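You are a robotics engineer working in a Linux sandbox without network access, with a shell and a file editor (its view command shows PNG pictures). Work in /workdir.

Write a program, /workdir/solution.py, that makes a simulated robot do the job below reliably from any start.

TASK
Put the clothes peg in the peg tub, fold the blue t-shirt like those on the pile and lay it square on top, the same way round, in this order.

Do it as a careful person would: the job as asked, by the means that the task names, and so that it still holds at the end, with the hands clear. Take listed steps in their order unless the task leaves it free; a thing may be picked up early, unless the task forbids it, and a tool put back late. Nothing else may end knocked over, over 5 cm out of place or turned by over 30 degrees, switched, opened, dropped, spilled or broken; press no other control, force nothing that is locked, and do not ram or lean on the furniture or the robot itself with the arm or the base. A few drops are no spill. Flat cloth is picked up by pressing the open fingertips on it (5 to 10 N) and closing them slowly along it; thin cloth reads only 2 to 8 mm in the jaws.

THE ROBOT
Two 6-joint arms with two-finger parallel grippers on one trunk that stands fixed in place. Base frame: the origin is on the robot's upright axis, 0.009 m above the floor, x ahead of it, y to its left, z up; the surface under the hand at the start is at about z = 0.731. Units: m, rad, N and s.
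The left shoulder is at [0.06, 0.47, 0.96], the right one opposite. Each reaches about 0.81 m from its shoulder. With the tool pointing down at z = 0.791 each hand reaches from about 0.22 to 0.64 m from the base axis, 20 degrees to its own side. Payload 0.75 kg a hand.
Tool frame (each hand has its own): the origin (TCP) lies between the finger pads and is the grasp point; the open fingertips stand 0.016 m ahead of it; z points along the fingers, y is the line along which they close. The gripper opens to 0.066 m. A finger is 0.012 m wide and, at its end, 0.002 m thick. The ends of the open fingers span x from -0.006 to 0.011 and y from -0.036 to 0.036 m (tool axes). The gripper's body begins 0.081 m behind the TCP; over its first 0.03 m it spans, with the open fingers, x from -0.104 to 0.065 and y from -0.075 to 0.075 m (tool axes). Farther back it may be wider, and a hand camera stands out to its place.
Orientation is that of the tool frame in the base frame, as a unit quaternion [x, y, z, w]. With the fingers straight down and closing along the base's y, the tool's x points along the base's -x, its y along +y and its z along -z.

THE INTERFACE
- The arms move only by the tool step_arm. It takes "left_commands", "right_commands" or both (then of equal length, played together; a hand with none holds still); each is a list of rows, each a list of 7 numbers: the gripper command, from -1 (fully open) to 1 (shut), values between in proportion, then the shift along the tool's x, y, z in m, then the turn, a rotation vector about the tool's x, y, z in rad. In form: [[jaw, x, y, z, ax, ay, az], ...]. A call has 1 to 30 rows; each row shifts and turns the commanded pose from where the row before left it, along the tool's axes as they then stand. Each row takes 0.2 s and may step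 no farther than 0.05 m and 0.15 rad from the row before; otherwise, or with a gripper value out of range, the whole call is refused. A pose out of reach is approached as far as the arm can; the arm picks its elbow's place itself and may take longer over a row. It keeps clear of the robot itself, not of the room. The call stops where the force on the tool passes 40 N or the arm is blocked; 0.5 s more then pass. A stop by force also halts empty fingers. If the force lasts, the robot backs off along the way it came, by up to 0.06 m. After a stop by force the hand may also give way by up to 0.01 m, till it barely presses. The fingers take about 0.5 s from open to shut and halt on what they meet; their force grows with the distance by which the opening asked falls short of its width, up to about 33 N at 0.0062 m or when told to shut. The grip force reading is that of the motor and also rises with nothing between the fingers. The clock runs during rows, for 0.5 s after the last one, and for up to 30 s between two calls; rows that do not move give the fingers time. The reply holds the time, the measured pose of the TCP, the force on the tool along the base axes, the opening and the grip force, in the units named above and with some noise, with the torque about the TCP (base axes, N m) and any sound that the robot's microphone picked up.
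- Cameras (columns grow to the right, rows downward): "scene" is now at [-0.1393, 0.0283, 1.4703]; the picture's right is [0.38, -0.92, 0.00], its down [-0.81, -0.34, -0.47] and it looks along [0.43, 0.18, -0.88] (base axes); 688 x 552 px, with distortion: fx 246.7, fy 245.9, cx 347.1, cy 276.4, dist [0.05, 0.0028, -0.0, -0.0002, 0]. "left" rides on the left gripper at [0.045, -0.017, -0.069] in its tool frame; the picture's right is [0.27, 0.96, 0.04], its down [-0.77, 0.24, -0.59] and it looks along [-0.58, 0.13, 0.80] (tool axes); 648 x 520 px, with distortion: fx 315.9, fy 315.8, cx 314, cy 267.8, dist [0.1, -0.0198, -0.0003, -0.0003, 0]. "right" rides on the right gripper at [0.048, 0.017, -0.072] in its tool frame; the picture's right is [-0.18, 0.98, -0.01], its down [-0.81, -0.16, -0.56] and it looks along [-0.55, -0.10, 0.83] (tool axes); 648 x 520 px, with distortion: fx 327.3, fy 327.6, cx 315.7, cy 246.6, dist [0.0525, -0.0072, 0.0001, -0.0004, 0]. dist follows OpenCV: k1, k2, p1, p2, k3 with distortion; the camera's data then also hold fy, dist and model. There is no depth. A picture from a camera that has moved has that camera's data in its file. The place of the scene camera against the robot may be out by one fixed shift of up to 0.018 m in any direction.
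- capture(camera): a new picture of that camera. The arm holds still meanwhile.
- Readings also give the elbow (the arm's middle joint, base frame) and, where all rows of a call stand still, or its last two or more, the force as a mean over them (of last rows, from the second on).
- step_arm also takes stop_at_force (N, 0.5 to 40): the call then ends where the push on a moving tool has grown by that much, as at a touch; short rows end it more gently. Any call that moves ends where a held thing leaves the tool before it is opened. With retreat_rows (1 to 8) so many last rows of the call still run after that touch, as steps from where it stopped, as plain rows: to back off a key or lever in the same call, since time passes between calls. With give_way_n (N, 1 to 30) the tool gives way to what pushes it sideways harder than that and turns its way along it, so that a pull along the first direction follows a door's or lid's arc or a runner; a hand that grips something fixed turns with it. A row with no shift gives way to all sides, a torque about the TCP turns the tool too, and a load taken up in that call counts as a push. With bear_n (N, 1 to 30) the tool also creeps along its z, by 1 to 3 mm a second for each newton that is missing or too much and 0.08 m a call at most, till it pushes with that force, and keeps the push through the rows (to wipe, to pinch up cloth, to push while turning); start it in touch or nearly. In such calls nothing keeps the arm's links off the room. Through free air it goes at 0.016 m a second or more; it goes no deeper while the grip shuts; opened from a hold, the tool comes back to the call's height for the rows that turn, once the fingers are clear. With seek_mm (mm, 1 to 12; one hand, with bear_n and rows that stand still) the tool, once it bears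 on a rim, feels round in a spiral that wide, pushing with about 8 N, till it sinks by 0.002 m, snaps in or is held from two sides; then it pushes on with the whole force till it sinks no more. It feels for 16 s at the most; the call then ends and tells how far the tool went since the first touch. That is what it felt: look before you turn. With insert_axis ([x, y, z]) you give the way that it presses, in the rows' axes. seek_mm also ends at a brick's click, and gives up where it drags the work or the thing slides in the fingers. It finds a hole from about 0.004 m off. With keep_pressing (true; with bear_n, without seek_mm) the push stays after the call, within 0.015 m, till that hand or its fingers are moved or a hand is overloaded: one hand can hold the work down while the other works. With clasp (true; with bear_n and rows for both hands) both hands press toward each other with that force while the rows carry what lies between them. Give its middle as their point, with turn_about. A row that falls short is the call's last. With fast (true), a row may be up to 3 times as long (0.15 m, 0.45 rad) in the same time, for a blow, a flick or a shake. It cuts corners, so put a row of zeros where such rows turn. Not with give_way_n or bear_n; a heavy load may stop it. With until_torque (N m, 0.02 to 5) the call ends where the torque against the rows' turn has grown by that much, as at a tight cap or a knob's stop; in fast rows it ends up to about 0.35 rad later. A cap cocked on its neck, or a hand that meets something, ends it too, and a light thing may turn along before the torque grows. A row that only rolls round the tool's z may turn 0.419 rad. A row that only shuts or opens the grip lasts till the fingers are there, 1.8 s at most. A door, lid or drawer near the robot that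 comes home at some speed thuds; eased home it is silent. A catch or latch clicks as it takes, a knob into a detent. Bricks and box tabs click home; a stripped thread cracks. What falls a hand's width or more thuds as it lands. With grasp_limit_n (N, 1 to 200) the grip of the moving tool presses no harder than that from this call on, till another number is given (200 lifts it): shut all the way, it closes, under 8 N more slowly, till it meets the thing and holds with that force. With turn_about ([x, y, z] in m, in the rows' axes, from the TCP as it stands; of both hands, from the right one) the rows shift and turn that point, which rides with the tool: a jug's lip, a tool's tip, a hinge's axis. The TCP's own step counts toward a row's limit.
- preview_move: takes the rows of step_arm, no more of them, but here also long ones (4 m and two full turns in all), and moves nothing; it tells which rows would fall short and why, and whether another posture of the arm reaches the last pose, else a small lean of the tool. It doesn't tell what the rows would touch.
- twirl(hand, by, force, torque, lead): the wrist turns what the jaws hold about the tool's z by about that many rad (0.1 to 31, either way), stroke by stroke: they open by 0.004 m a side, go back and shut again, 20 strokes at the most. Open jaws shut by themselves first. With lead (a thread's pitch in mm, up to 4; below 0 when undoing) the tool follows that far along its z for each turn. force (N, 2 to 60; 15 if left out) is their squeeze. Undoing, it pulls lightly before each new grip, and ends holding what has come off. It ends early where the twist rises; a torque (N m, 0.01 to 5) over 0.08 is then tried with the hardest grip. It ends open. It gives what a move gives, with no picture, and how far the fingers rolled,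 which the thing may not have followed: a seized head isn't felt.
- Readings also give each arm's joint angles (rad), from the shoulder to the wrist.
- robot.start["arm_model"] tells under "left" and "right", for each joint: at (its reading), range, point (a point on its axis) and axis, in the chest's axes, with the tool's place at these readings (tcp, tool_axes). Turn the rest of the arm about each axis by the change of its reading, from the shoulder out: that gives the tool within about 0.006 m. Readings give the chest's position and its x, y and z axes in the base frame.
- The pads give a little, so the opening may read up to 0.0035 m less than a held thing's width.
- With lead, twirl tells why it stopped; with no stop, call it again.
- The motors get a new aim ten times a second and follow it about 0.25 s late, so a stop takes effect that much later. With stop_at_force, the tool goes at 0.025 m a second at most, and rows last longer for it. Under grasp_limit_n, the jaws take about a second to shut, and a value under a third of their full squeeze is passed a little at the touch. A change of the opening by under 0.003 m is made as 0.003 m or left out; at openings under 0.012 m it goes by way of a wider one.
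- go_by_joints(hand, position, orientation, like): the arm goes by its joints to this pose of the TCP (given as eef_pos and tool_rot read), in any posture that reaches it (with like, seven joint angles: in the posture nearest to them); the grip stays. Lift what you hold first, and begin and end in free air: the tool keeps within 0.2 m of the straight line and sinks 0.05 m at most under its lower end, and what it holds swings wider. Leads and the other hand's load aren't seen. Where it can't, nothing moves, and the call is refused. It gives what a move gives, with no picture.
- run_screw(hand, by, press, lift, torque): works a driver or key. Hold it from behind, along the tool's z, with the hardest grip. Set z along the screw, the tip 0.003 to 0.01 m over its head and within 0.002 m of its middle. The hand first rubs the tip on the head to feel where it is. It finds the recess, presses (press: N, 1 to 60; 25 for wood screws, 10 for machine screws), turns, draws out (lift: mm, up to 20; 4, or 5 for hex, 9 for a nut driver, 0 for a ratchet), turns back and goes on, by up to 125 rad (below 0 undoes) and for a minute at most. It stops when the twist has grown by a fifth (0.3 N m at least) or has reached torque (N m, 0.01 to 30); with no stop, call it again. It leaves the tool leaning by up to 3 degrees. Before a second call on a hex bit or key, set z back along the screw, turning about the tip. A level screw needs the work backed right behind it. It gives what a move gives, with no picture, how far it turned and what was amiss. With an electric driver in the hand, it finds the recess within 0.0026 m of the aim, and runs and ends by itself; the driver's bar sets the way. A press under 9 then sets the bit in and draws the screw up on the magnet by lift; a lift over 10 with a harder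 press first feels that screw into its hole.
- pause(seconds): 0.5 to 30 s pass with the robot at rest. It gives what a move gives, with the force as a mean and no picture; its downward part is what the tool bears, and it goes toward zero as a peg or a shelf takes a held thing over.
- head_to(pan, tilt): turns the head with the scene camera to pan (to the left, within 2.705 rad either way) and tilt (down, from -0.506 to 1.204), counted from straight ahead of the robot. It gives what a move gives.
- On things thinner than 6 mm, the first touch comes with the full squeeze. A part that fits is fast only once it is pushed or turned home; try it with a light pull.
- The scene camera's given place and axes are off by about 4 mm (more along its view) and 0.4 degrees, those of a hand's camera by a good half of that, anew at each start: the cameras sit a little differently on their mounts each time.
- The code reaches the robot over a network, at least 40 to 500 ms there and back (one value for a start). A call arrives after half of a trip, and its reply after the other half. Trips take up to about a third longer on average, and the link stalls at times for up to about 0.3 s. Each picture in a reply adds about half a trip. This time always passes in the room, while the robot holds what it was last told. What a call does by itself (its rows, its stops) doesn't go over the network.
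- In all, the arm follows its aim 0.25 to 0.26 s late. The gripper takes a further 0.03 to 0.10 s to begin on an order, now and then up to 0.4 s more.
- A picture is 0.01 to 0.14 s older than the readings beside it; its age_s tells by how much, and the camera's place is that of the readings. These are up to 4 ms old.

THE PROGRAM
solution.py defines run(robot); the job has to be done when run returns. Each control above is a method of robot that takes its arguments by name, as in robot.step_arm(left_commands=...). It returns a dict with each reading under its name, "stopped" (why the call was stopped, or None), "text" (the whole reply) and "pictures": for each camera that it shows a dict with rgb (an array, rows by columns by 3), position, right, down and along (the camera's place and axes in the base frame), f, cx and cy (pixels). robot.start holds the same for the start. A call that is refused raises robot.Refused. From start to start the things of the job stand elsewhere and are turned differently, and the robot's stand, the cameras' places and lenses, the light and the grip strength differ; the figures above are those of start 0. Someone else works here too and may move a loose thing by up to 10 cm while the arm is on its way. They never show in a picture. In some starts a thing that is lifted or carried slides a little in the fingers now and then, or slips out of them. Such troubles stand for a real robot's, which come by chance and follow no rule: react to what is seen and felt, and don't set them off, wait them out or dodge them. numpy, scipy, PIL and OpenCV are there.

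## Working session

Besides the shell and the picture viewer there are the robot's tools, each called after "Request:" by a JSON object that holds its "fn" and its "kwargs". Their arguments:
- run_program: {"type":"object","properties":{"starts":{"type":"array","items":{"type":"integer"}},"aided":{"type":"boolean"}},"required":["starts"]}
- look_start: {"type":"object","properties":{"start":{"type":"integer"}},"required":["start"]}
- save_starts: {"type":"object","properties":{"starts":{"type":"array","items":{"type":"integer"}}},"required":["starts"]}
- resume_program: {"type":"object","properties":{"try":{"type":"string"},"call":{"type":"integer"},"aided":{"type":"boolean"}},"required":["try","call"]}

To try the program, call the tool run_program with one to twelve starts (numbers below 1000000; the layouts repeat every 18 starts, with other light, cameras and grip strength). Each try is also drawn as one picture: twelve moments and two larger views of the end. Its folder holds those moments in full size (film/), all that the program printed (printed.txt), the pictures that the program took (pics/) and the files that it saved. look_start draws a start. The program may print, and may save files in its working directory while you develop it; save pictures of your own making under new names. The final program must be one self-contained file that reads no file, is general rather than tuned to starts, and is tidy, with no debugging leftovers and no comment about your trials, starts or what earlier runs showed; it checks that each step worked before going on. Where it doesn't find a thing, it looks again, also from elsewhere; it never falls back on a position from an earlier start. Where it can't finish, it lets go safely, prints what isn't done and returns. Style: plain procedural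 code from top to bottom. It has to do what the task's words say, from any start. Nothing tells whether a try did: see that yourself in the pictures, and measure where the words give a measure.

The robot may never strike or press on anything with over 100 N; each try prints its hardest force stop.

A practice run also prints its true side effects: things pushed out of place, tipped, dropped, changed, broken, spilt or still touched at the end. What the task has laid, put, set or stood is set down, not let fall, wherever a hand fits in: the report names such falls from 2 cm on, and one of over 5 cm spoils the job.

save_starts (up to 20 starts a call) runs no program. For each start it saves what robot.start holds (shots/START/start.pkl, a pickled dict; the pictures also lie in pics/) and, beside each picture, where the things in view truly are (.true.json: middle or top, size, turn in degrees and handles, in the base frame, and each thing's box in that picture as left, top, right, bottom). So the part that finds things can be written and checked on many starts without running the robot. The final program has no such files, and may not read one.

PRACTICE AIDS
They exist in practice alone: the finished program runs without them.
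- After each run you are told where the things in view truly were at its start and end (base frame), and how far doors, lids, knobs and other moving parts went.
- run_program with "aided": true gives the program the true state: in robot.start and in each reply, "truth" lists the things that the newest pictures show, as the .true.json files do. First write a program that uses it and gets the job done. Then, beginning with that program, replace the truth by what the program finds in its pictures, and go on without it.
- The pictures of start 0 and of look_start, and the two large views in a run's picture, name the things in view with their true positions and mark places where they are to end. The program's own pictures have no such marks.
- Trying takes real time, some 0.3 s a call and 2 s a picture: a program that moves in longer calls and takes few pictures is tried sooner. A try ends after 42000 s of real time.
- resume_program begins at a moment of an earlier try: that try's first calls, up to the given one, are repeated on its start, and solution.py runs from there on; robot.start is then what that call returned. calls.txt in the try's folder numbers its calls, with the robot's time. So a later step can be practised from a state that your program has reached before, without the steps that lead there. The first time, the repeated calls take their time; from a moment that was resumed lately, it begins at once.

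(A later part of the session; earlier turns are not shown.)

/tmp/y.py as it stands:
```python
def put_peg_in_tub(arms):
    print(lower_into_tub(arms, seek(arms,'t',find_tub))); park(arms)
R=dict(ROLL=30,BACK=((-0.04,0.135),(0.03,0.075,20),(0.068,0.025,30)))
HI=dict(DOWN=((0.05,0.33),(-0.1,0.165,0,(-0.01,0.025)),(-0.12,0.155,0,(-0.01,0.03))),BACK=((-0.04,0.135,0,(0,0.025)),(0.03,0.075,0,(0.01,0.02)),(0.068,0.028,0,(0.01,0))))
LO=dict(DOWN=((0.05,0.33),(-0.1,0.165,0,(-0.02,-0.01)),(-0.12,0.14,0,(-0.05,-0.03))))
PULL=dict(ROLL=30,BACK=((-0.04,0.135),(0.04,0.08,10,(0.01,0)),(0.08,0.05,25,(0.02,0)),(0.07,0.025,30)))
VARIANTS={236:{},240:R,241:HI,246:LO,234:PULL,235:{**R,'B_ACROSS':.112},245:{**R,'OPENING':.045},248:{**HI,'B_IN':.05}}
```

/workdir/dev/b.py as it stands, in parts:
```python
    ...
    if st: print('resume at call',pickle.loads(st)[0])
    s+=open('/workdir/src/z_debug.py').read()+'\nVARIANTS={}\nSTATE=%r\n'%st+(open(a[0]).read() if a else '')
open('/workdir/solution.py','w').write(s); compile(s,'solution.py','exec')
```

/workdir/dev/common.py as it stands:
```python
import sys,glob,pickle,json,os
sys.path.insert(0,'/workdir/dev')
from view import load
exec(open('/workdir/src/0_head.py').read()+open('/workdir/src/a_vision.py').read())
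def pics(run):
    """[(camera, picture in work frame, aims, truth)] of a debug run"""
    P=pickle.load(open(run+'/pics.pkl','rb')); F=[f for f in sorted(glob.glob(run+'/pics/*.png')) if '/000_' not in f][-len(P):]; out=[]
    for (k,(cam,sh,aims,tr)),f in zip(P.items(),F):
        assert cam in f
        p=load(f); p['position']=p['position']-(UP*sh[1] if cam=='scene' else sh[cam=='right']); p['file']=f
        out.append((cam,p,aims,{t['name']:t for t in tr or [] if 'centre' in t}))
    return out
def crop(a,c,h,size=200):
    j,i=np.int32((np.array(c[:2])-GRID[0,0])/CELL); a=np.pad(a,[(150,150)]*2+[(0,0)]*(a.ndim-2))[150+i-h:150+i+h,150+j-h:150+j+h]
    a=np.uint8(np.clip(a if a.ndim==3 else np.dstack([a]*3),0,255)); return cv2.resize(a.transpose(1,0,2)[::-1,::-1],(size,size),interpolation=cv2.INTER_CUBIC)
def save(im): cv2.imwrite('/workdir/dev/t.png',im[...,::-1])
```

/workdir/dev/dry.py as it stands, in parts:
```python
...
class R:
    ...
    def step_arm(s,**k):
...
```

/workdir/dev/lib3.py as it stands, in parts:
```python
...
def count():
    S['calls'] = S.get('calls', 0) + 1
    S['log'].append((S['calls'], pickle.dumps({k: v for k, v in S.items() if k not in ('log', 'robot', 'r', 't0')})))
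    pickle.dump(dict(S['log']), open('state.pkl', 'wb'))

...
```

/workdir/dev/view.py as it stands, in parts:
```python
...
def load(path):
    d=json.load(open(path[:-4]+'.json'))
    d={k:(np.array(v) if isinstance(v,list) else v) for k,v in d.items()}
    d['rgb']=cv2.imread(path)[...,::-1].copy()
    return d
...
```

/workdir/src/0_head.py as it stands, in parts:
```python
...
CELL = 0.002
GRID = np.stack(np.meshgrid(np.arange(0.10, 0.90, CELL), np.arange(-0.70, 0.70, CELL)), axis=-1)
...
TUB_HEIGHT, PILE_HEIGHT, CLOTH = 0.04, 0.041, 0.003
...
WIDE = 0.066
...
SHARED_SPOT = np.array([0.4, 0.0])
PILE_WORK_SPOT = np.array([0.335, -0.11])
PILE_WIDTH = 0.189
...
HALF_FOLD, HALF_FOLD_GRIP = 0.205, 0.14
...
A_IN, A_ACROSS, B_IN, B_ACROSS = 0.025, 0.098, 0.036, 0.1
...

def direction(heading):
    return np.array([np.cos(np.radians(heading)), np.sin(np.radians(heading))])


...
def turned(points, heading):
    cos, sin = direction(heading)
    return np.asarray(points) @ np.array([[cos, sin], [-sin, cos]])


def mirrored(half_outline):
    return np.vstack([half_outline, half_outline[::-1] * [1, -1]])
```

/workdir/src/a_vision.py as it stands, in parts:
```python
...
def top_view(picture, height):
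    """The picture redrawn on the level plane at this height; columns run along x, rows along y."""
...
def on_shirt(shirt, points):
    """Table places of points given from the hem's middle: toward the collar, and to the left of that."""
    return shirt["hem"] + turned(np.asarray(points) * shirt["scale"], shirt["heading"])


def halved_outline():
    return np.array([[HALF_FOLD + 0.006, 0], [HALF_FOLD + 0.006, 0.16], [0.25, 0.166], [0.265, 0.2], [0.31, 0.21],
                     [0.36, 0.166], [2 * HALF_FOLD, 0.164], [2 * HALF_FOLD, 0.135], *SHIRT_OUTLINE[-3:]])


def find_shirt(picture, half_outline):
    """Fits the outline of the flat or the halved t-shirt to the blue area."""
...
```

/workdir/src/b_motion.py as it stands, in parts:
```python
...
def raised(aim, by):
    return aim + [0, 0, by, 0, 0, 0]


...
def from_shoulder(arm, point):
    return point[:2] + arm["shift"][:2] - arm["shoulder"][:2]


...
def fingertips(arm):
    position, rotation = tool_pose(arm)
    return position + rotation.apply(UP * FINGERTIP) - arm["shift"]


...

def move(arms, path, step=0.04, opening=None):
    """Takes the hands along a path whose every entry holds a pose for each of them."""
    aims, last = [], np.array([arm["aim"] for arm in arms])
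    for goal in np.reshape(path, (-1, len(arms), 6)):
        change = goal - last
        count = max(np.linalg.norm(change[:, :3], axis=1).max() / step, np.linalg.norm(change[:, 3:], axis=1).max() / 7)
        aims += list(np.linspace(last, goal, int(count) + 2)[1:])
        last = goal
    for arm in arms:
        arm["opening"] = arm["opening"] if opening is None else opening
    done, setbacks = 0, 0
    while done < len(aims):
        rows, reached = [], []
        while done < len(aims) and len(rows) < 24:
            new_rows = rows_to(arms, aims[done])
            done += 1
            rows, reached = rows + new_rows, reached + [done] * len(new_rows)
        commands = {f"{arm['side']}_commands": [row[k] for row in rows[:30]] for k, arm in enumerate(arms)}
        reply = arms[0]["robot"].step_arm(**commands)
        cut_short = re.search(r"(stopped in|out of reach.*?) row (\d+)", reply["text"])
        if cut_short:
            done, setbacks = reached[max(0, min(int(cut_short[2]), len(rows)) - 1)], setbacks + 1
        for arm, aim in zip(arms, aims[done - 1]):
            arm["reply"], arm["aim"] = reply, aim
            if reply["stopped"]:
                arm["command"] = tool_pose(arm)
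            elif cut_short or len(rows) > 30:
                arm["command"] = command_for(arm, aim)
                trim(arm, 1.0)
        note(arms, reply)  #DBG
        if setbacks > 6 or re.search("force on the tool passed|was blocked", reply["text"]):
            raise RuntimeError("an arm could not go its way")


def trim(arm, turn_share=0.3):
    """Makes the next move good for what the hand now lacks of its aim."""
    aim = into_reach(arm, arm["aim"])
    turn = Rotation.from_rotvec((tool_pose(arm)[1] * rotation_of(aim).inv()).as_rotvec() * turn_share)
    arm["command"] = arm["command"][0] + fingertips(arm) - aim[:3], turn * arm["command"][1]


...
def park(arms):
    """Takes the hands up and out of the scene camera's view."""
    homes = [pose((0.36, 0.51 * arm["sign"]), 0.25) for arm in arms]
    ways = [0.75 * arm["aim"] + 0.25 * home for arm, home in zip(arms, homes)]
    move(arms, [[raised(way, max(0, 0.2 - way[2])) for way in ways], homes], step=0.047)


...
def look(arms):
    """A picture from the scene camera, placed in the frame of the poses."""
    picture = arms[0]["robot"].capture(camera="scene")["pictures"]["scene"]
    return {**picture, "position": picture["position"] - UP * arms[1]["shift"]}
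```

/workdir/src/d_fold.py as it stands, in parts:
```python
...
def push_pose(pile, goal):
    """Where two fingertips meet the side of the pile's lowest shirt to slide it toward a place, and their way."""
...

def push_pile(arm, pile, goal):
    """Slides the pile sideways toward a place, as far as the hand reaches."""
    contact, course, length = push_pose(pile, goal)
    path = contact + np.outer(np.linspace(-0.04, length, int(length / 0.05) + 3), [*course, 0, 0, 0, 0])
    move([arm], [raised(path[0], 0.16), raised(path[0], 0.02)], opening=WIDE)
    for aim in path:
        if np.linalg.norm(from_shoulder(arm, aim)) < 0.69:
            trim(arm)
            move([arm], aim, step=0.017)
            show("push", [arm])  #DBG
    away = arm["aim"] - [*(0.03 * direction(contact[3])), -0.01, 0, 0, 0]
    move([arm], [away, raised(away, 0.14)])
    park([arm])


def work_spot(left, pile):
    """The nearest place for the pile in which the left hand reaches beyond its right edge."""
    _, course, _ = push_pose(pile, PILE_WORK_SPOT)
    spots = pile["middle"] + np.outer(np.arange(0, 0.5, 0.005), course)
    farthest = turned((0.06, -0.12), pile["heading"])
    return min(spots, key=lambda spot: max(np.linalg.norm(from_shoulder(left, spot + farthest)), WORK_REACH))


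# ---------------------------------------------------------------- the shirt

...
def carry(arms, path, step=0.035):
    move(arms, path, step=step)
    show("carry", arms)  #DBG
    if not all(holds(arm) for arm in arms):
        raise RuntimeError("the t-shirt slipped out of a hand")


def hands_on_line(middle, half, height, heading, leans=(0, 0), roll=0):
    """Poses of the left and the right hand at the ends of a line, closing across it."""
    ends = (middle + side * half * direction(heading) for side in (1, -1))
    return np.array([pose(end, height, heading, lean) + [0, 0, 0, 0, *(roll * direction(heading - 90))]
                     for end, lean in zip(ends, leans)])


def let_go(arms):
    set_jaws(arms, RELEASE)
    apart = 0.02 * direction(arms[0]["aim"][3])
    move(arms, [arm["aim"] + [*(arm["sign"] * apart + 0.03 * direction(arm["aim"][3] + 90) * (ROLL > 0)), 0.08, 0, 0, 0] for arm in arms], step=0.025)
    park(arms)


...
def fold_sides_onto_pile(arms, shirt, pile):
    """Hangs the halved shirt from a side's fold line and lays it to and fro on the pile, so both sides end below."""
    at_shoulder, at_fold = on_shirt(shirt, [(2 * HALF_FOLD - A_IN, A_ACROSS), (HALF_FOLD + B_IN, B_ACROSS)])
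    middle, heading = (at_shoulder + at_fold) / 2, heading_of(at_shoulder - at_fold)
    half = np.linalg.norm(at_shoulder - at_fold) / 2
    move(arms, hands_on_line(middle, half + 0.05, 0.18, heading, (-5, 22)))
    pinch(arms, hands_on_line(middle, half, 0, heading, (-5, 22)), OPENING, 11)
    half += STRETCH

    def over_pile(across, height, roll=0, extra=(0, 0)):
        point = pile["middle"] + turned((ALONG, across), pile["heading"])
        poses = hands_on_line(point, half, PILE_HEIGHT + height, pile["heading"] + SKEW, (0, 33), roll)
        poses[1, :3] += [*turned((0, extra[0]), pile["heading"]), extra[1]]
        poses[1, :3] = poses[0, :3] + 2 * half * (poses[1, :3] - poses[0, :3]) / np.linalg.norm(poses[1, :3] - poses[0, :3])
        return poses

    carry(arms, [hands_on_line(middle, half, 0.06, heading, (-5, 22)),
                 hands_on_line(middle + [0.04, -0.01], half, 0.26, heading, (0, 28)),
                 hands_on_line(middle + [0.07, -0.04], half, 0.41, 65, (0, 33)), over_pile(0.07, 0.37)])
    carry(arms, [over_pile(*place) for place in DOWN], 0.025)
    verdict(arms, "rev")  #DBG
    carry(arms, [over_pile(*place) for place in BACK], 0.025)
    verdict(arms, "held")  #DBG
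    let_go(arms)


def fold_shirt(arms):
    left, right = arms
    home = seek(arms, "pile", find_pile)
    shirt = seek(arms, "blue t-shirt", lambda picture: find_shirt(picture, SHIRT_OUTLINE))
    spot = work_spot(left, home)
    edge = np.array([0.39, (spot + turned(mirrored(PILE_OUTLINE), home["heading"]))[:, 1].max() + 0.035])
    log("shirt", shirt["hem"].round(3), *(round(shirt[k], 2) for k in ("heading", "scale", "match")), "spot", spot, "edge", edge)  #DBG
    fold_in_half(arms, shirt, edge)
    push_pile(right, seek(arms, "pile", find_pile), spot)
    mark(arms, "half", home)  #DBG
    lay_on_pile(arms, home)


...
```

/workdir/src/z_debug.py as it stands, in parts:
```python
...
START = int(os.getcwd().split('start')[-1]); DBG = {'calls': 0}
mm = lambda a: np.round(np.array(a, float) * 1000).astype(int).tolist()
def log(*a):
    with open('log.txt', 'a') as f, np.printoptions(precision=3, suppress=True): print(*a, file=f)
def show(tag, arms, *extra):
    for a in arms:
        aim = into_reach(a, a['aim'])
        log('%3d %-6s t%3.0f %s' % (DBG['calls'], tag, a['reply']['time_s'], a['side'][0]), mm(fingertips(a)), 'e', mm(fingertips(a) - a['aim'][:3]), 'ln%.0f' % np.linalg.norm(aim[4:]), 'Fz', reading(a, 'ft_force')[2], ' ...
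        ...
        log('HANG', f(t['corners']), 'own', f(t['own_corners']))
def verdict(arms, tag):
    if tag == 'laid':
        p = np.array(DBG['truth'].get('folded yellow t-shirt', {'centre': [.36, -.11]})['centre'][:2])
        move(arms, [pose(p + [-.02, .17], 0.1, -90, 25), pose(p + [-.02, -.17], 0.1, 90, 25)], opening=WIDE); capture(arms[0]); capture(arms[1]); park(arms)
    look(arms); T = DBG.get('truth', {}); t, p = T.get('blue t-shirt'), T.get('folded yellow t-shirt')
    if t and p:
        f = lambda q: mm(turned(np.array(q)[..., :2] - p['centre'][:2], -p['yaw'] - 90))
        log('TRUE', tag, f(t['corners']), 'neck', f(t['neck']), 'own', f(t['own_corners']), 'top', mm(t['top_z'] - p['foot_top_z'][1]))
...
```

View /workdir/dev/t.png

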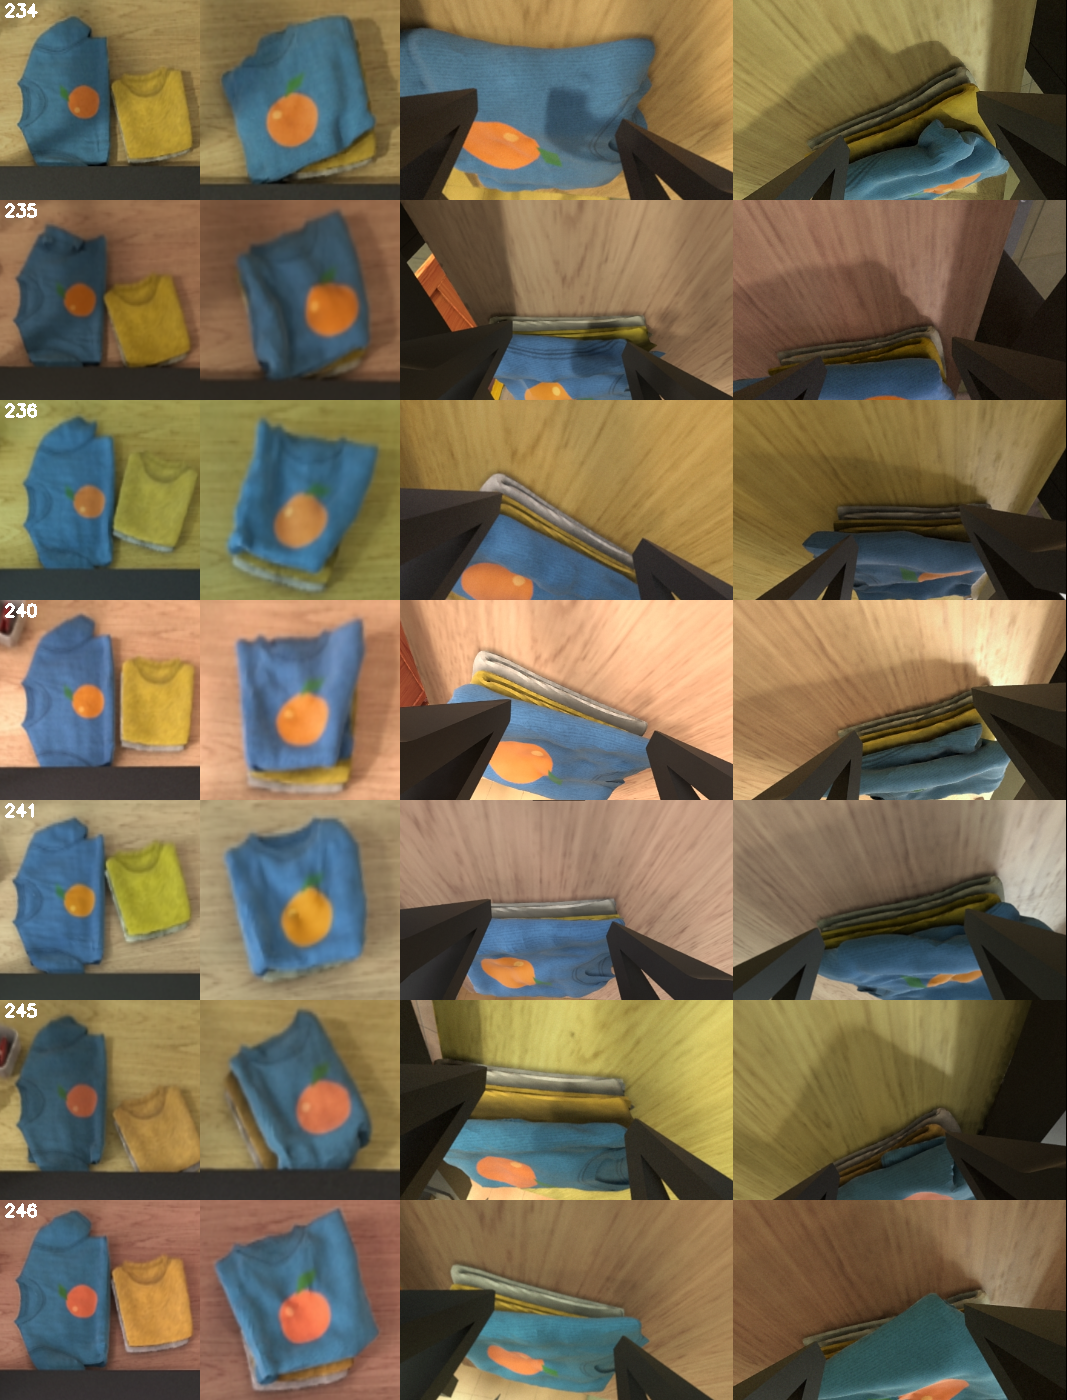

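```bash
cd /workdir && for d in runs/024*; do echo $d; grep -E "^halved|^pile|TRUE (rev|held)" $d/log.txt | cut -c1-175; grep '    !' $d/log.txt | cut -c1-130 | head -2; done; grep -E "close" runs/024_start23[456]/log.txt | cut -d: -f2 | cut -c1-90
```

```text
runs/024_start234
pile [ 0.346 -0.106] 11 home [ 0.41  -0.308] 11
halved [0.392 0.226] 92.24 0.99 0.61 [0.387, 0.231, 0.733]
TRUE rev [[-104, -134], [141, -129], [45, 33], [-116, -112]] neck [115, -125] own [[70, -111], [95, -31], [55, 26], [6, -90]] top 180
TRUE held [[-75, -78], [111, -79], [104, 82], [-117, 93]] neck [107, 58] own [[66, 74], [90, -29], [58, 25], [-1, 14]] top 59
    ! 103 right hand short: row 14 (row 14: the arm would meet the robot's body; short by 0.009 m and 0.017 rad)
    ! 105 right hand short: row 1 (row 1: the arm would meet the robot's body; short by 0.009 m and 0.035 rad)
runs/024_start235
pile [ 0.326 -0.094] 18 home [ 0.386 -0.306] 13
halved [0.399 0.234] 87.4 0.97 0.65 [0.398, 0.241, 0.735]
TRUE rev [[-107, -134], [146, -128], [55, 40], [-113, -112]] neck [120, -124] own [[63, -119], [81, -11], [68, 26], [-23, -96]] top 185
TRUE held [[-106, -71], [121, -101], [117, 54], [-115, 77]] neck [113, 2] own [[58, 50], [81, -7], [68, 27], [-29, 1]] top 70
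    ! 110 right hand short: row 11 (row 11: the arm would meet the robot's body; short by 0.015 m and 0.035 rad)
    ! 112 right hand short: row 1 (row 1: the arm would meet the robot's body; short by 0.013 m and 0.052 rad)
runs/024_start236
pile [ 0.384 -0.116] -15 home [ 0.364 -0.358] -7
halved [0.402 0.215] 89.31 1.0 0.65 [0.391, 0.221, 0.737]
TRUE rev [[-109, -134], [136, -108], [59, 41], [-105, -91]] neck [105, -110] own [[83, -113], [87, -13], [66, 32], [11, -97]] top 182
TRUE held [[112, -95], [112, 60], [-113, 85], [-113, -57]] neck [107, 14] own [[73, 39], [86, -7], [68, 33], [3, -25]] top 58
runs/024_start240
pile [ 0.374 -0.116] -2 home [ 0.366 -0.362] -3
halved [0.395 0.218] 91.58 1.01 0.59 [0.387, 0.221, 0.736]
TRUE rev [[-101, -136], [150, -109], [45, 34], [-113, -121]] neck [122, -102] own [[86, -104], [85, -12], [54, 29], [39, -91]] top 186
TRUE held [[-79, -79], [124, -73], [119, 74], [-114, 79]] neck [113, 26] own [[75, 36], [84, -16], [55, 30], [32, -30]] top 51
runs/024_start241
pile [ 0.406 -0.096] 16 home [ 0.47  -0.296] 14
halved [0.4  0.24] 89.51 0.99 0.71 [0.406, 0.246, 0.74]
TRUE rev [[-111, -142], [116, -121], [23, 31], [-129, -61]] neck [101, -119] own [[67, -116], [44, -9], [30, 24], [-4, -101]] top 199
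TRUE held [[-140, -56], [87, -90], [85, 74], [-116, 93]] neck [98, 1] own [[66, 40], [43, -6], [31, 24], [-4, -20]] top 56
runs/024_start245
pile [ 0.302 -0.128] 22 home [ 0.378 -0.422] 17
halved [0.399 0.235] 89.98 0.99 0.6 [0.391, 0.236, 0.75]
TRUE rev [[-114, -129], [120, -135], [74, 0], [-70, 24]] neck [115, -128] own [[71, -109], [26, 38], [49, -5], [3, -82]] top 167
TRUE held [[-112, -80], [123, -77], [97, 74], [-109, 59]] neck [115, -8] own [[73, 1], [25, 41], [49, -5], [0, -54]] top 52
    ! 110 right hand short: row 11 (row 11: the arm would meet the robot's body; short by 0.019 m and 0.052 rad)
    ! 112 right hand short: row 1 (row 1: the arm would meet the robot's body; short by 0.015 m and 0.052 rad)
runs/024_start246
pile [ 0.374 -0.108] 11 home [ 0.41  -0.318] 6
halved [0.397 0.232] 89.32 1.02 0.64 [0.4, 0.234, 0.74]
TRUE rev [[-81, -192], [156, -104], [31, 20], [-115, -173]] neck [125, -115] own [[74, -119], [82, -54], [42, 17], [58, -113]] top 166
TRUE held [[-70, -125], [123, -88], [103, 73], [-119, 79]] neck [109, 25] own [[60, 34], [74, -30], [45, 15], [34, -30]] top 55
runs/024_start248
    ! 81 stopped in row 3 (right hand): the force on the tool passed its limit at 59 N (the readings are from after the stop); the
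 71 close  t 95 l [440, 238, 2] e [-5, 0, -1] ln0 Fz 8.5 mx0.04 w 3.6
 71 close  t 95 r [466, -38, -2] e [2, 3, 4] ln1 Fz 9.8 mx-0.05 w 4.6
 98 close  t144 l [293, 176, 3] e [-4, 3, -3] ln5 Fz 7.6 mx0.06 w 6.2
 98 close  t144 r [296, 29, 5] e [-4, -1, -3] ln22 Fz 10.5 mx0.07 w 6.5
 76 close  t105 l [424, 230, -1] e [-1, 1, -1] ln0 Fz 8.9 mx0.02 w 3.9
 76 close  t105 r [455, -48, -3] e [1, 1, 1] ln2 Fz 8.4 mx0.02 w 3.9
105 close  t162 l [300, 190, 2] e [-1, 0, -2] ln6 Fz 7.8 mx0.02 w 5.9
105 close  t162 r [281, 51, 6] e [-1, 0, -2] ln22 Fz 9.1 mx0.03 w 8.4
 64 close  t106 l [461, 198, 1] e [1, -3, 1] ln1 Fz 7.4 mx-0.01 w 3.2
 64 close  t106 r [466, -80, 0] e [-2, -1, -5] ln0 Fz 8.7 mx-0.04 w 8.6
 90 close  t160 l [301, 169, 3] e [-3, 3, -4] ln5 Fz 9.2 mx-0.03 w 6.2
 90 close  t160 r [296, 24, 6] e [-4, 1, -2] ln22 Fz 11.0 mx-0.00 w 6.2
```

```bash
cd /workdir && cat > /tmp/t.py <<'E'
exec(open('/workdir/dev/common.py').read())
rows=[]
for run in sorted(glob.glob('/workdir/runs/024*'))[:7]:
    P=pics(run); K=list(pickle.load(open(run+'/pics.pkl','rb'))); a=pickle.load(open(f'{run}/half.pkl','rb'))[0]
    post=[p for k,p in zip(K,P) if k>a and p[0]=='scene']
    s=find_shirt(post[1][1],halved_outline()); v=top_view(post[1][1],.003); px=lambda q:np.int32((np.array(q)-GRID[0,0])/CELL)
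    cv2.polylines(v,[px(on_shirt(s,mirrored(halved_outline())))],True,(255,255,0),1)
    for q in on_shirt(s,[(2*HALF_FOLD-A_IN,A_ACROSS),(HALF_FOLD+B_IN,B_ACROSS)]): cv2.circle(v,tuple(px(q).tolist()),2,(255,0,0),-1)
    rows.append(np.vstack([crop(v,[.39,.14],115,330)[:,60:270],cv2.resize(post[2][1]['rgb'][215:425,290:500],(210,210)),cv2.resize(post[3][1]['rgb'][215:425,290:500],(210,210))]))
save(np.hstack(rows))
E
python3 /tmp/t.py
```

```text
(no output)
```

View /workdir/dev/t.png

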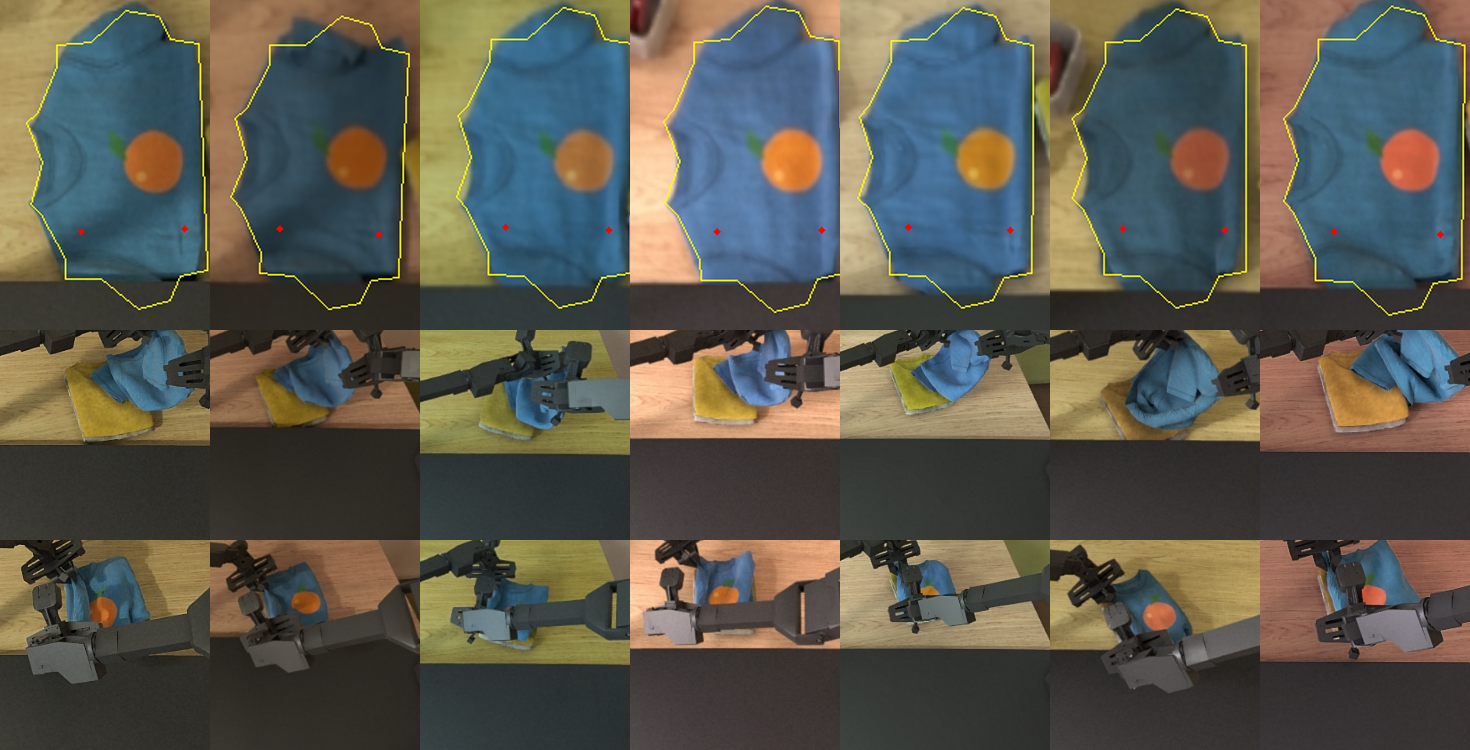

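```bash
cd /workdir
python3 - <<'E'
def sub(f,a,b):
    s=open(f).read(); assert s.count(a)==1,(f,a,s.count(a)); open(f,'w').write(s.replace(a,b))
def between(f,a,b,new):
    s=open(f).read(); i=s.index(a); j=s.index(b,i); open(f,'w').write(s[:i]+new+s[j:])
sub('src/b_motion.py','''def move(arms, path, step=0.04, opening=None):
    """Takes the hands along a path whose every entry holds a pose for each of them."""''','''def move(arms, path, step=0.04, opening=None, **guard):
    """Takes the hands along a path with a pose for each in every entry; tells whether the guard let them finish."""''')
sub('src/b_motion.py','step_arm(**commands)','step_arm(**commands, **guard)')
sub('src/b_motion.py','''        if setbacks > 6 or re.search("force on the tool passed|was blocked", reply["text"]):
            raise RuntimeError("an arm could not go its way")
''','''        if guard and reply["stopped"]:
            return False
        if setbacks > 6 or re.search("force on the tool passed|was blocked", reply["text"]):
            raise RuntimeError("an arm could not go its way")
    return True
''')
between('src/d_fold.py','def push_pile','def work_spot','''def push_pile(arm, pile, goal):
    """Slides the pile sideways toward a place, as far as the hand reaches."""
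    contact, course, length = push_pose(pile, goal)
    forward = np.array([*course, 0, 0, 0, 0])
    while length > 0 and np.linalg.norm(from_shoulder(arm, contact + length * forward)) > PUSH_REACH:
        length -= 0.005
    begin = contact - 0.045 * forward
    move([arm], [raised(begin, 0.16), raised(begin, 0.02)], opening=WIDE)
    trim(arm)
    move([arm], [begin, contact - 0.02 * forward], step=0.01)
    for _ in range(4):
        # Fingers that sink while they push wedge the pile against the table, so they rise a little instead.
        trim(arm)
        if move([arm], raised(contact + length * forward, 0.002), step=0.015, stop_at_force=12):
            break
        move([arm], np.append(fingertips(arm)[:2], contact[2:]) - 0.015 * forward)
    show("push", [arm])  #DBG
    away = arm["aim"] - [*(0.03 * direction(contact[3])), -0.01, 0, 0, 0]
    move([arm], [away, raised(away, 0.14)])
    park([arm])
    piles([arm, arm])  #DBG


''')
between('src/d_fold.py','    def over_pile(across','def fold_shirt','''    carry(arms, [hands_on_line(middle, half, 0.06, heading, (-5, 22)),
                 hands_on_line(middle + [0.04, -0.01], half, 0.26, heading, (0, 28)),
                 hands_on_line(middle + [0.07, -0.04], half, 0.41, 65, (0, 30))])
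    lay(arms, pile, half)
    let_go(arms)


def over_pile(pile, half, along, across, height, turn, slope):
    point = pile["middle"] + turned((along, across), pile["heading"])
    run, climb = half * direction(slope)
    poses = hands_on_line(point, run, PILE_HEIGHT + height, pile["heading"] + turn, (0, 28))
    return [raised(poses[0], -climb), raised(poses[1], climb)]


def lay(arms, pile, half):
    carry(arms, over_pile(pile, half, *SIDE_FOLD_PATH[0]))
    carry(arms, [over_pile(pile, half, *place) for place in SIDE_FOLD_PATH[1:4]], 0.025)
    carry(arms, [over_pile(pile, half, *place) for place in SIDE_FOLD_PATH[4:]], 0.025)
    verdict(arms, "held")  #DBG


''')
between('src/0_head.py','PILE_WORK_SPOT','def direction','''PILE_WORK_SPOT = np.array([0.385, -0.1])
PILE_WIDTH = 0.189
PUSH_HEIGHT, PUSH_LEAN, PUSH_REACH, MOST_SLANT = 0.007, 30, 0.69, 22
WORK_REACH = 0.78
HALF_FOLD, HALF_FOLD_GRIP = 0.209, 0.14
HALF_FOLD_PATH = ((0.225, 0.29), (0.225, 0.235), (0.19, 0.19), (0.14, 0.175), (0.08, 0.13), (0.03, 0.07), (0, 0.02))
A_IN, A_ACROSS, B_IN, B_ACROSS = 0.022, 0.098, 0.036, 0.1
OPENING, STRETCH, RELEASE, ROLL = 0.06, 0.002, 0.03, 0
SIDE_FOLD_PATH = ((-0.03, 0.08, 0.37, 0, 10), (-0.03, 0.065, 0.32, 0, 10), (-0.008, -0.03, 0.225, 0, 10),
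                  (-0.008, -0.115, 0.165, 0, 10), (-0.008, -0.04, 0.145, 0, 8), (-0.008, 0.03, 0.08, 0, 5),
                  (-0.008, 0.068, 0.028, 0, 0))


''')
sub('src/d_fold.py','edge = np.array([0.39,','edge = np.array([0.4,')
sub('src/z_debug.py','def verdict(','''def piles(arms):
    look(arms); T = DBG.get('truth', {}); y, w = T.get('folded yellow t-shirt'), T.get('folded white t-shirt')
    if y and w: log('PILE', y['centre'][:2], y['yaw'] + 90, 'white', mm(np.subtract(w['centre'], y['centre'])[:2]), w['yaw'] - y['yaw'])
def verdict(''')
E
cat > /tmp/x.py <<'E'
def put_peg_in_tub(arms): pass
real_lay = lay
def lay(arms, pile, half):
    global SIDE_FOLD_PATH
    rng = np.random.default_rng(START)
    for k in range(5):
        u = rng.choice([-1, 0, 1], 8) * (k < 4)
        s0, y0, t0, t1, h, yr, tn, hb = np.array([-.028, .07, 9, 10, .165, -.11, 0, 0]) + u * [.02, .02, 9, 8, .015, .015, 9, .015]
        SIDE_FOLD_PATH = ((s0, y0 + .015, .37, 0, t0), (s0, y0, .32, 0, t0), (-.008, y0 - .095, .225, tn, t0), (-.008, yr, h, tn, t1), (-.008, -.04, .145 + hb, tn / 2, .8 * t1), (-.008, .03, .08 + hb, 0, .5 * t1), (-.008, .068, .028, 0, 0))
        log('U', u.tolist()); real_lay(arms, pile, half)
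VARIANTS={254:{},258:dict(B_IN=.026),259:dict(B_ACROSS=.11),264:dict(B_IN=.05),252:dict(B_IN=.026,B_ACROSS=.11),253:{},263:dict(OPENING=.066),266:dict(A_ACROSS=.092),260:dict(STRETCH=.005),261:dict(OPENING=.066,B_ACROSS=.11)}
E
sed -i 's/^def put_peg_in_tub(arms): pass$//' /tmp/x.py
cat /tmp/e.py /tmp/x.py > /tmp/y.py; python3 dev/b.py /tmp/y.py; python3 dev/dry.py runs/019_start121 | grep -v drawn | tail -3 | cut -c1-150; python3 dev/b.py /tmp/x.py; grep -n "def step_arm" dev/dry.py
```

```text
mark laid 93 t 147.3 wall 5
end wall 5

11:    def step_arm(s,**k):
```

Request:
{"fn": "run_program", "kwargs": {"starts": [254,258,259,264,252,253,263,266], "aided": true}}

```text
start 254: the program ran to its end; ended at 314 s after 150 calls; force stops 0; side effects: none; picture: runs/025_start254/film.png
truly, at the start (base frame, m): clothes peg middle [0.546, -0.133, 0.743], turned 3.0 degrees; peg tub top [0.541, 0.366, 0.739], turned -102.0 degrees; blue t-shirt middle [0.437, 0.065, 0.737], its own corners (two of the hem, then the upper outer ends) [[0.673, -0.096, 0.737], [0.666, 0.237, 0.737], [0.318, 0.315, 0.738], [0.328, -0.189, 0.738]], the middle of its top edge [0.235, 0.061, 0.737], 100% lying open; oil bottle middle [0.385, 0.476, 0.79], turned -104.0 degrees; peg tub middle [0.541, 0.366, 0.754], turned -102.0 degrees; shaker cap middle [0.246, 0.43, 0.745], turned -131.0 degrees; vinegar bottle middle [0.465, 0.481, 0.79], turned -73.0 degrees; folded yellow t-shirt middle [0.37, -0.349, 0.766], turned -97.0 degrees; folded white t-shirt middle [0.368, -0.351, 0.745], turned -100.0 degrees
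truly, at the end (base frame, m): blue t-shirt middle [0.356, -0.328, 0.788], its own corners (two of the hem, then the upper outer ends) [[0.451, -0.279, 0.778], [0.411, -0.316, 0.778], [0.354, -0.277, 0.777], [0.386, -0.356, 0.786]], the middle of its top edge [0.478, -0.32, 0.778], 30% lying open; folded yellow t-shirt middle [0.386, -0.331, 0.766], turned -86.0 degrees; folded white t-shirt middle [0.386, -0.319, 0.745], turned -84.0 degrees

start 258: the program ran to its end; ended at 271 s after 154 calls; force stops 0; side effects: none; picture: runs/025_start258/film.png
truly, at the start (base frame, m): clothes peg middle [0.554, -0.206, 0.743], turned 8.0 degrees; peg tub top [0.588, 0.268, 0.738], turned -111.0 degrees; blue t-shirt middle [0.446, 0.02, 0.736], its own corners (two of the hem, then the upper outer ends) [[0.664, -0.163, 0.736], [0.689, 0.169, 0.736], [0.351, 0.281, 0.737], [0.312, -0.222, 0.737]], the middle of its top edge [0.243, 0.036, 0.736], 100% lying open; folded yellow t-shirt middle [0.366, -0.365, 0.765], turned -94.0 degrees; folded white t-shirt middle [0.364, -0.362, 0.744], turned -97.0 degrees; oil bottle middle [0.404, 0.397, 0.788], turned -90.0 degrees; shaker cap middle [0.282, 0.401, 0.744], turned -75.0 degrees; vinegar bottle middle [0.507, 0.378, 0.788], turned -96.0 degrees; peg tub middle [0.588, 0.268, 0.754], turned -111.0 degrees
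truly, at the end (base frame, m): blue t-shirt middle [0.378, -0.384, 0.791], its own corners (two of the hem, then the upper outer ends) [[0.473, -0.35, 0.777], [0.465, -0.374, 0.777], [0.364, -0.342, 0.777], [0.409, -0.423, 0.797]], the middle of its top edge [0.488, -0.366, 0.788], 26% lying open; folded yellow t-shirt middle [0.389, -0.39, 0.765], turned -84.0 degrees; folded white t-shirt middle [0.387, -0.356, 0.744], turned -92.0 degrees

start 259: the program ran to its end; ended at 272 s after 146 calls; force stops 0; side effects: none; picture: runs/025_start259/film.png
truly, at the start (base frame, m): clothes peg middle [0.531, -0.106, 0.747], turned -3.0 degrees; peg tub top [0.492, 0.349, 0.743], turned -72.0 degrees; blue t-shirt middle [0.413, 0.095, 0.741], its own corners (two of the hem, then the upper outer ends) [[0.656, -0.054, 0.74], [0.632, 0.278, 0.741], [0.28, 0.339, 0.742], [0.317, -0.165, 0.742]], the middle of its top edge [0.211, 0.081, 0.74], 100% lying open; peg tub middle [0.492, 0.349, 0.758], turned -72.0 degrees; oil bottle middle [0.293, 0.474, 0.795], turned -75.0 degrees; vinegar bottle middle [0.393, 0.504, 0.795], turned -79.0 degrees; shaker cap middle [0.196, 0.452, 0.749], turned -84.0 degrees; shaker cap middle [0.236, 0.525, 0.749], turned -75.0 degrees; folded yellow t-shirt middle [0.49, -0.296, 0.77], turned -76.0 degrees; red cap middle [0.494, 0.567, 0.75], turned -41.0 degrees; folded white t-shirt middle [0.489, -0.287, 0.749], turned -79.0 degrees
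truly, at the end (base frame, m): blue t-shirt middle [0.484, -0.302, 0.792], its own corners (two of the hem, then the upper outer ends) [[0.563, -0.255, 0.781], [0.55, -0.276, 0.783], [0.489, -0.236, 0.781], [0.5, -0.324, 0.79]], the middle of its top edge [0.603, -0.28, 0.782], 29% lying open; folded yellow t-shirt middle [0.498, -0.299, 0.77], turned -77.0 degrees; folded white t-shirt middle [0.497, -0.29, 0.749], turned -77.0 degrees

start 264: the program ran to its end; ended at 263 s after 140 calls; force stops 0; side effects: none; picture: runs/025_start264/film.png
truly, at the start (base frame, m): clothes peg middle [0.462, -0.138, 0.746], turned 12.0 degrees; peg tub top [0.472, 0.372, 0.742], turned -57.0 degrees; blue t-shirt middle [0.41, 0.064, 0.74], its own corners (two of the hem, then the upper outer ends) [[0.65, -0.091, 0.74], [0.634, 0.242, 0.74], [0.284, 0.311, 0.741], [0.308, -0.193, 0.741]], the middle of its top edge [0.208, 0.055, 0.74], 100% lying open; oil bottle middle [0.323, 0.46, 0.788], turned -103.0 degrees; folded yellow t-shirt middle [0.421, -0.323, 0.769], turned -84.0 degrees; peg tub middle [0.472, 0.372, 0.759], turned -57.0 degrees; folded white t-shirt middle [0.421, -0.318, 0.748], turned -87.0 degrees; vinegar bottle middle [0.427, 0.47, 0.788], turned -69.0 degrees; shaker cap middle [0.185, 0.445, 0.747], turned -62.0 degrees
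truly, at the end (base frame, m): blue t-shirt middle [0.423, -0.346, 0.792], its own corners (two of the hem, then the upper outer ends) [[0.482, -0.305, 0.786], [0.479, -0.331, 0.784], [0.429, -0.274, 0.781], [0.456, -0.361, 0.789]], the middle of its top edge [0.549, -0.32, 0.781], 30% lying open; folded yellow t-shirt middle [0.446, -0.338, 0.769], turned -77.0 degrees; folded white t-shirt middle [0.445, -0.326, 0.748], turned -78.0 degrees

start 252: the program ran to its end; ended at 265 s after 151 calls; force stops 0; side effects: none; picture: runs/025_start252/film.png
truly, at the start (base frame, m): clothes peg middle [0.473, -0.148, 0.739], turned -20.0 degrees; peg tub top [0.525, 0.372, 0.735], turned -113.0 degrees; blue t-shirt middle [0.422, 0.097, 0.734], its own corners (two of the hem, then the upper outer ends) [[0.66, -0.057, 0.733], [0.641, 0.274, 0.733], [0.289, 0.337, 0.733], [0.39, -0.059, 0.757]], the middle of its top edge [0.221, 0.079, 0.733], 100% lying open; oil bottle middle [0.29, 0.473, 0.787], turned -74.0 degrees; peg tub middle [0.525, 0.372, 0.752], turned -113.0 degrees; vinegar bottle middle [0.403, 0.491, 0.787], turned -99.0 degrees; shaker cap middle [0.227, 0.518, 0.741], turned -61.0 degrees; folded yellow t-shirt middle [0.413, -0.313, 0.762], turned -79.0 degrees; folded white t-shirt middle [0.412, -0.306, 0.741], turned -82.0 degrees
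truly, at the end (base frame, m): blue t-shirt middle [0.405, -0.289, 0.786], its own corners (two of the hem, then the upper outer ends) [[0.5, -0.223, 0.774], [0.465, -0.259, 0.774], [0.395, -0.245, 0.774], [0.395, -0.3, 0.777]], the middle of its top edge [0.517, -0.261, 0.776], 28% lying open; folded yellow t-shirt middle [0.425, -0.289, 0.762], turned -81.0 degrees; folded white t-shirt middle [0.42, -0.273, 0.741], turned -76.0 degrees

start 253: the program ran to its end; ended at 309 s after 158 calls; force stops 0; side effects: tee pile was pushed out of place; picture: runs/025_start253/film.png
truly, at the start (base frame, m): clothes peg middle [0.644, -0.111, 0.742], turned 12.0 degrees; peg tub top [0.457, 0.377, 0.737], turned -50.0 degrees; blue t-shirt middle [0.414, 0.082, 0.736], its own corners (two of the hem, then the upper outer ends) [[0.658, -0.051, 0.735], [0.618, 0.278, 0.735], [0.378, 0.163, 0.748], [0.321, -0.174, 0.735]], the middle of its top edge [0.213, 0.07, 0.735], 95% lying open; folded yellow t-shirt middle [0.395, -0.312, 0.764], turned -77.0 degrees; folded white t-shirt middle [0.394, -0.304, 0.743], turned -79.0 degrees; oil bottle middle [0.283, 0.422, 0.786], turned -77.0 degrees; peg tub middle [0.457, 0.377, 0.752], turned -50.0 degrees; vinegar bottle middle [0.372, 0.475, 0.786], turned -89.0 degrees; red cap middle [0.425, 0.536, 0.744], turned -118.0 degrees
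truly, at the end (base frame, m): blue t-shirt middle [0.399, -0.285, 0.789], its own corners (two of the hem, then the upper outer ends) [[0.469, -0.219, 0.776], [0.449, -0.244, 0.776], [0.356, -0.261, 0.775], [0.431, -0.29, 0.784]], the middle of its top edge [0.517, -0.246, 0.776], 28% lying open; folded yellow t-shirt middle [0.431, -0.278, 0.764], turned -63.0 degrees; folded white t-shirt middle [0.419, -0.25, 0.743], turned -68.0 degrees

start 263: the program ran to its end; ended at 293 s after 153 calls; force stops 0; side effects: tee pile was pushed out of place; picture: runs/025_start263/film.png
truly, at the start (base frame, m): clothes peg middle [0.557, -0.247, 0.756], turned -19.0 degrees; peg tub top [0.514, 0.291, 0.752], turned -111.0 degrees; blue t-shirt middle [0.417, -0.033, 0.751], its own corners (two of the hem, then the upper outer ends) [[0.638, -0.214, 0.75], [0.568, -0.014, 0.775], [0.324, 0.23, 0.751], [0.287, -0.273, 0.75]], the middle of its top edge [0.218, -0.015, 0.75], 99% lying open; oil bottle middle [0.366, 0.344, 0.804], turned -129.0 degrees; vinegar bottle middle [0.442, 0.38, 0.804], turned -94.0 degrees; peg tub middle [0.514, 0.291, 0.769], turned -111.0 degrees; shaker cap middle [0.251, 0.384, 0.758], turned -48.0 degrees; folded yellow t-shirt middle [0.383, -0.418, 0.779], turned -74.0 degrees; folded white t-shirt middle [0.381, -0.414, 0.758], turned -76.0 degrees; shaker cap middle [0.292, 0.463, 0.758], turned -94.0 degrees; red cap middle [0.514, 0.405, 0.759], turned -51.0 degrees
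truly, at the end (base frame, m): blue t-shirt middle [0.47, -0.378, 0.801], its own corners (two of the hem, then the upper outer ends) [[0.51, -0.268, 0.791], [0.511, -0.328, 0.791], [0.424, -0.363, 0.791], [0.506, -0.375, 0.8]], the middle of its top edge [0.549, -0.289, 0.793], 30% lying open; folded yellow t-shirt middle [0.486, -0.362, 0.779], turned -40.0 degrees; folded white t-shirt middle [0.46, -0.363, 0.758], turned -45.0 degrees

start 266: the program ran to its end; ended at 292 s after 169 calls; force stops 0; side effects: none; picture: runs/025_start266/film.png
truly, at the start (base frame, m): clothes peg middle [0.481, -0.272, 0.752], turned -9.0 degrees; peg tub top [0.555, 0.27, 0.747], turned -105.0 degrees; blue t-shirt middle [0.423, -0.048, 0.747], its own corners (two of the hem, then the upper outer ends) [[0.635, -0.234, 0.745], [0.67, 0.098, 0.745], [0.299, 0.167, 0.745], [0.28, -0.279, 0.746]], the middle of its top edge [0.228, -0.018, 0.745], 98% lying open; folded yellow t-shirt middle [0.315, -0.41, 0.775], turned -106.0 degrees; folded white t-shirt middle [0.313, -0.411, 0.753], turned -108.0 degrees; oil bottle middle [0.366, 0.331, 0.798], turned -41.0 degrees; shaker cap middle [0.289, 0.361, 0.753], turned -102.0 degrees
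truly, at the end (base frame, m): blue t-shirt middle [0.298, -0.32, 0.796], its own corners (two of the hem, then the upper outer ends) [[0.343, -0.272, 0.75], [0.252, -0.296, 0.765], [0.332, -0.321, 0.766], [0.288, -0.334, 0.808]], the middle of its top edge [0.367, -0.26, 0.745], 18% lying open; folded yellow t-shirt middle [0.315, -0.41, 0.775], turned -106.0 degrees; folded white t-shirt middle [0.313, -0.411, 0.753], turned -108.0 degrees
```

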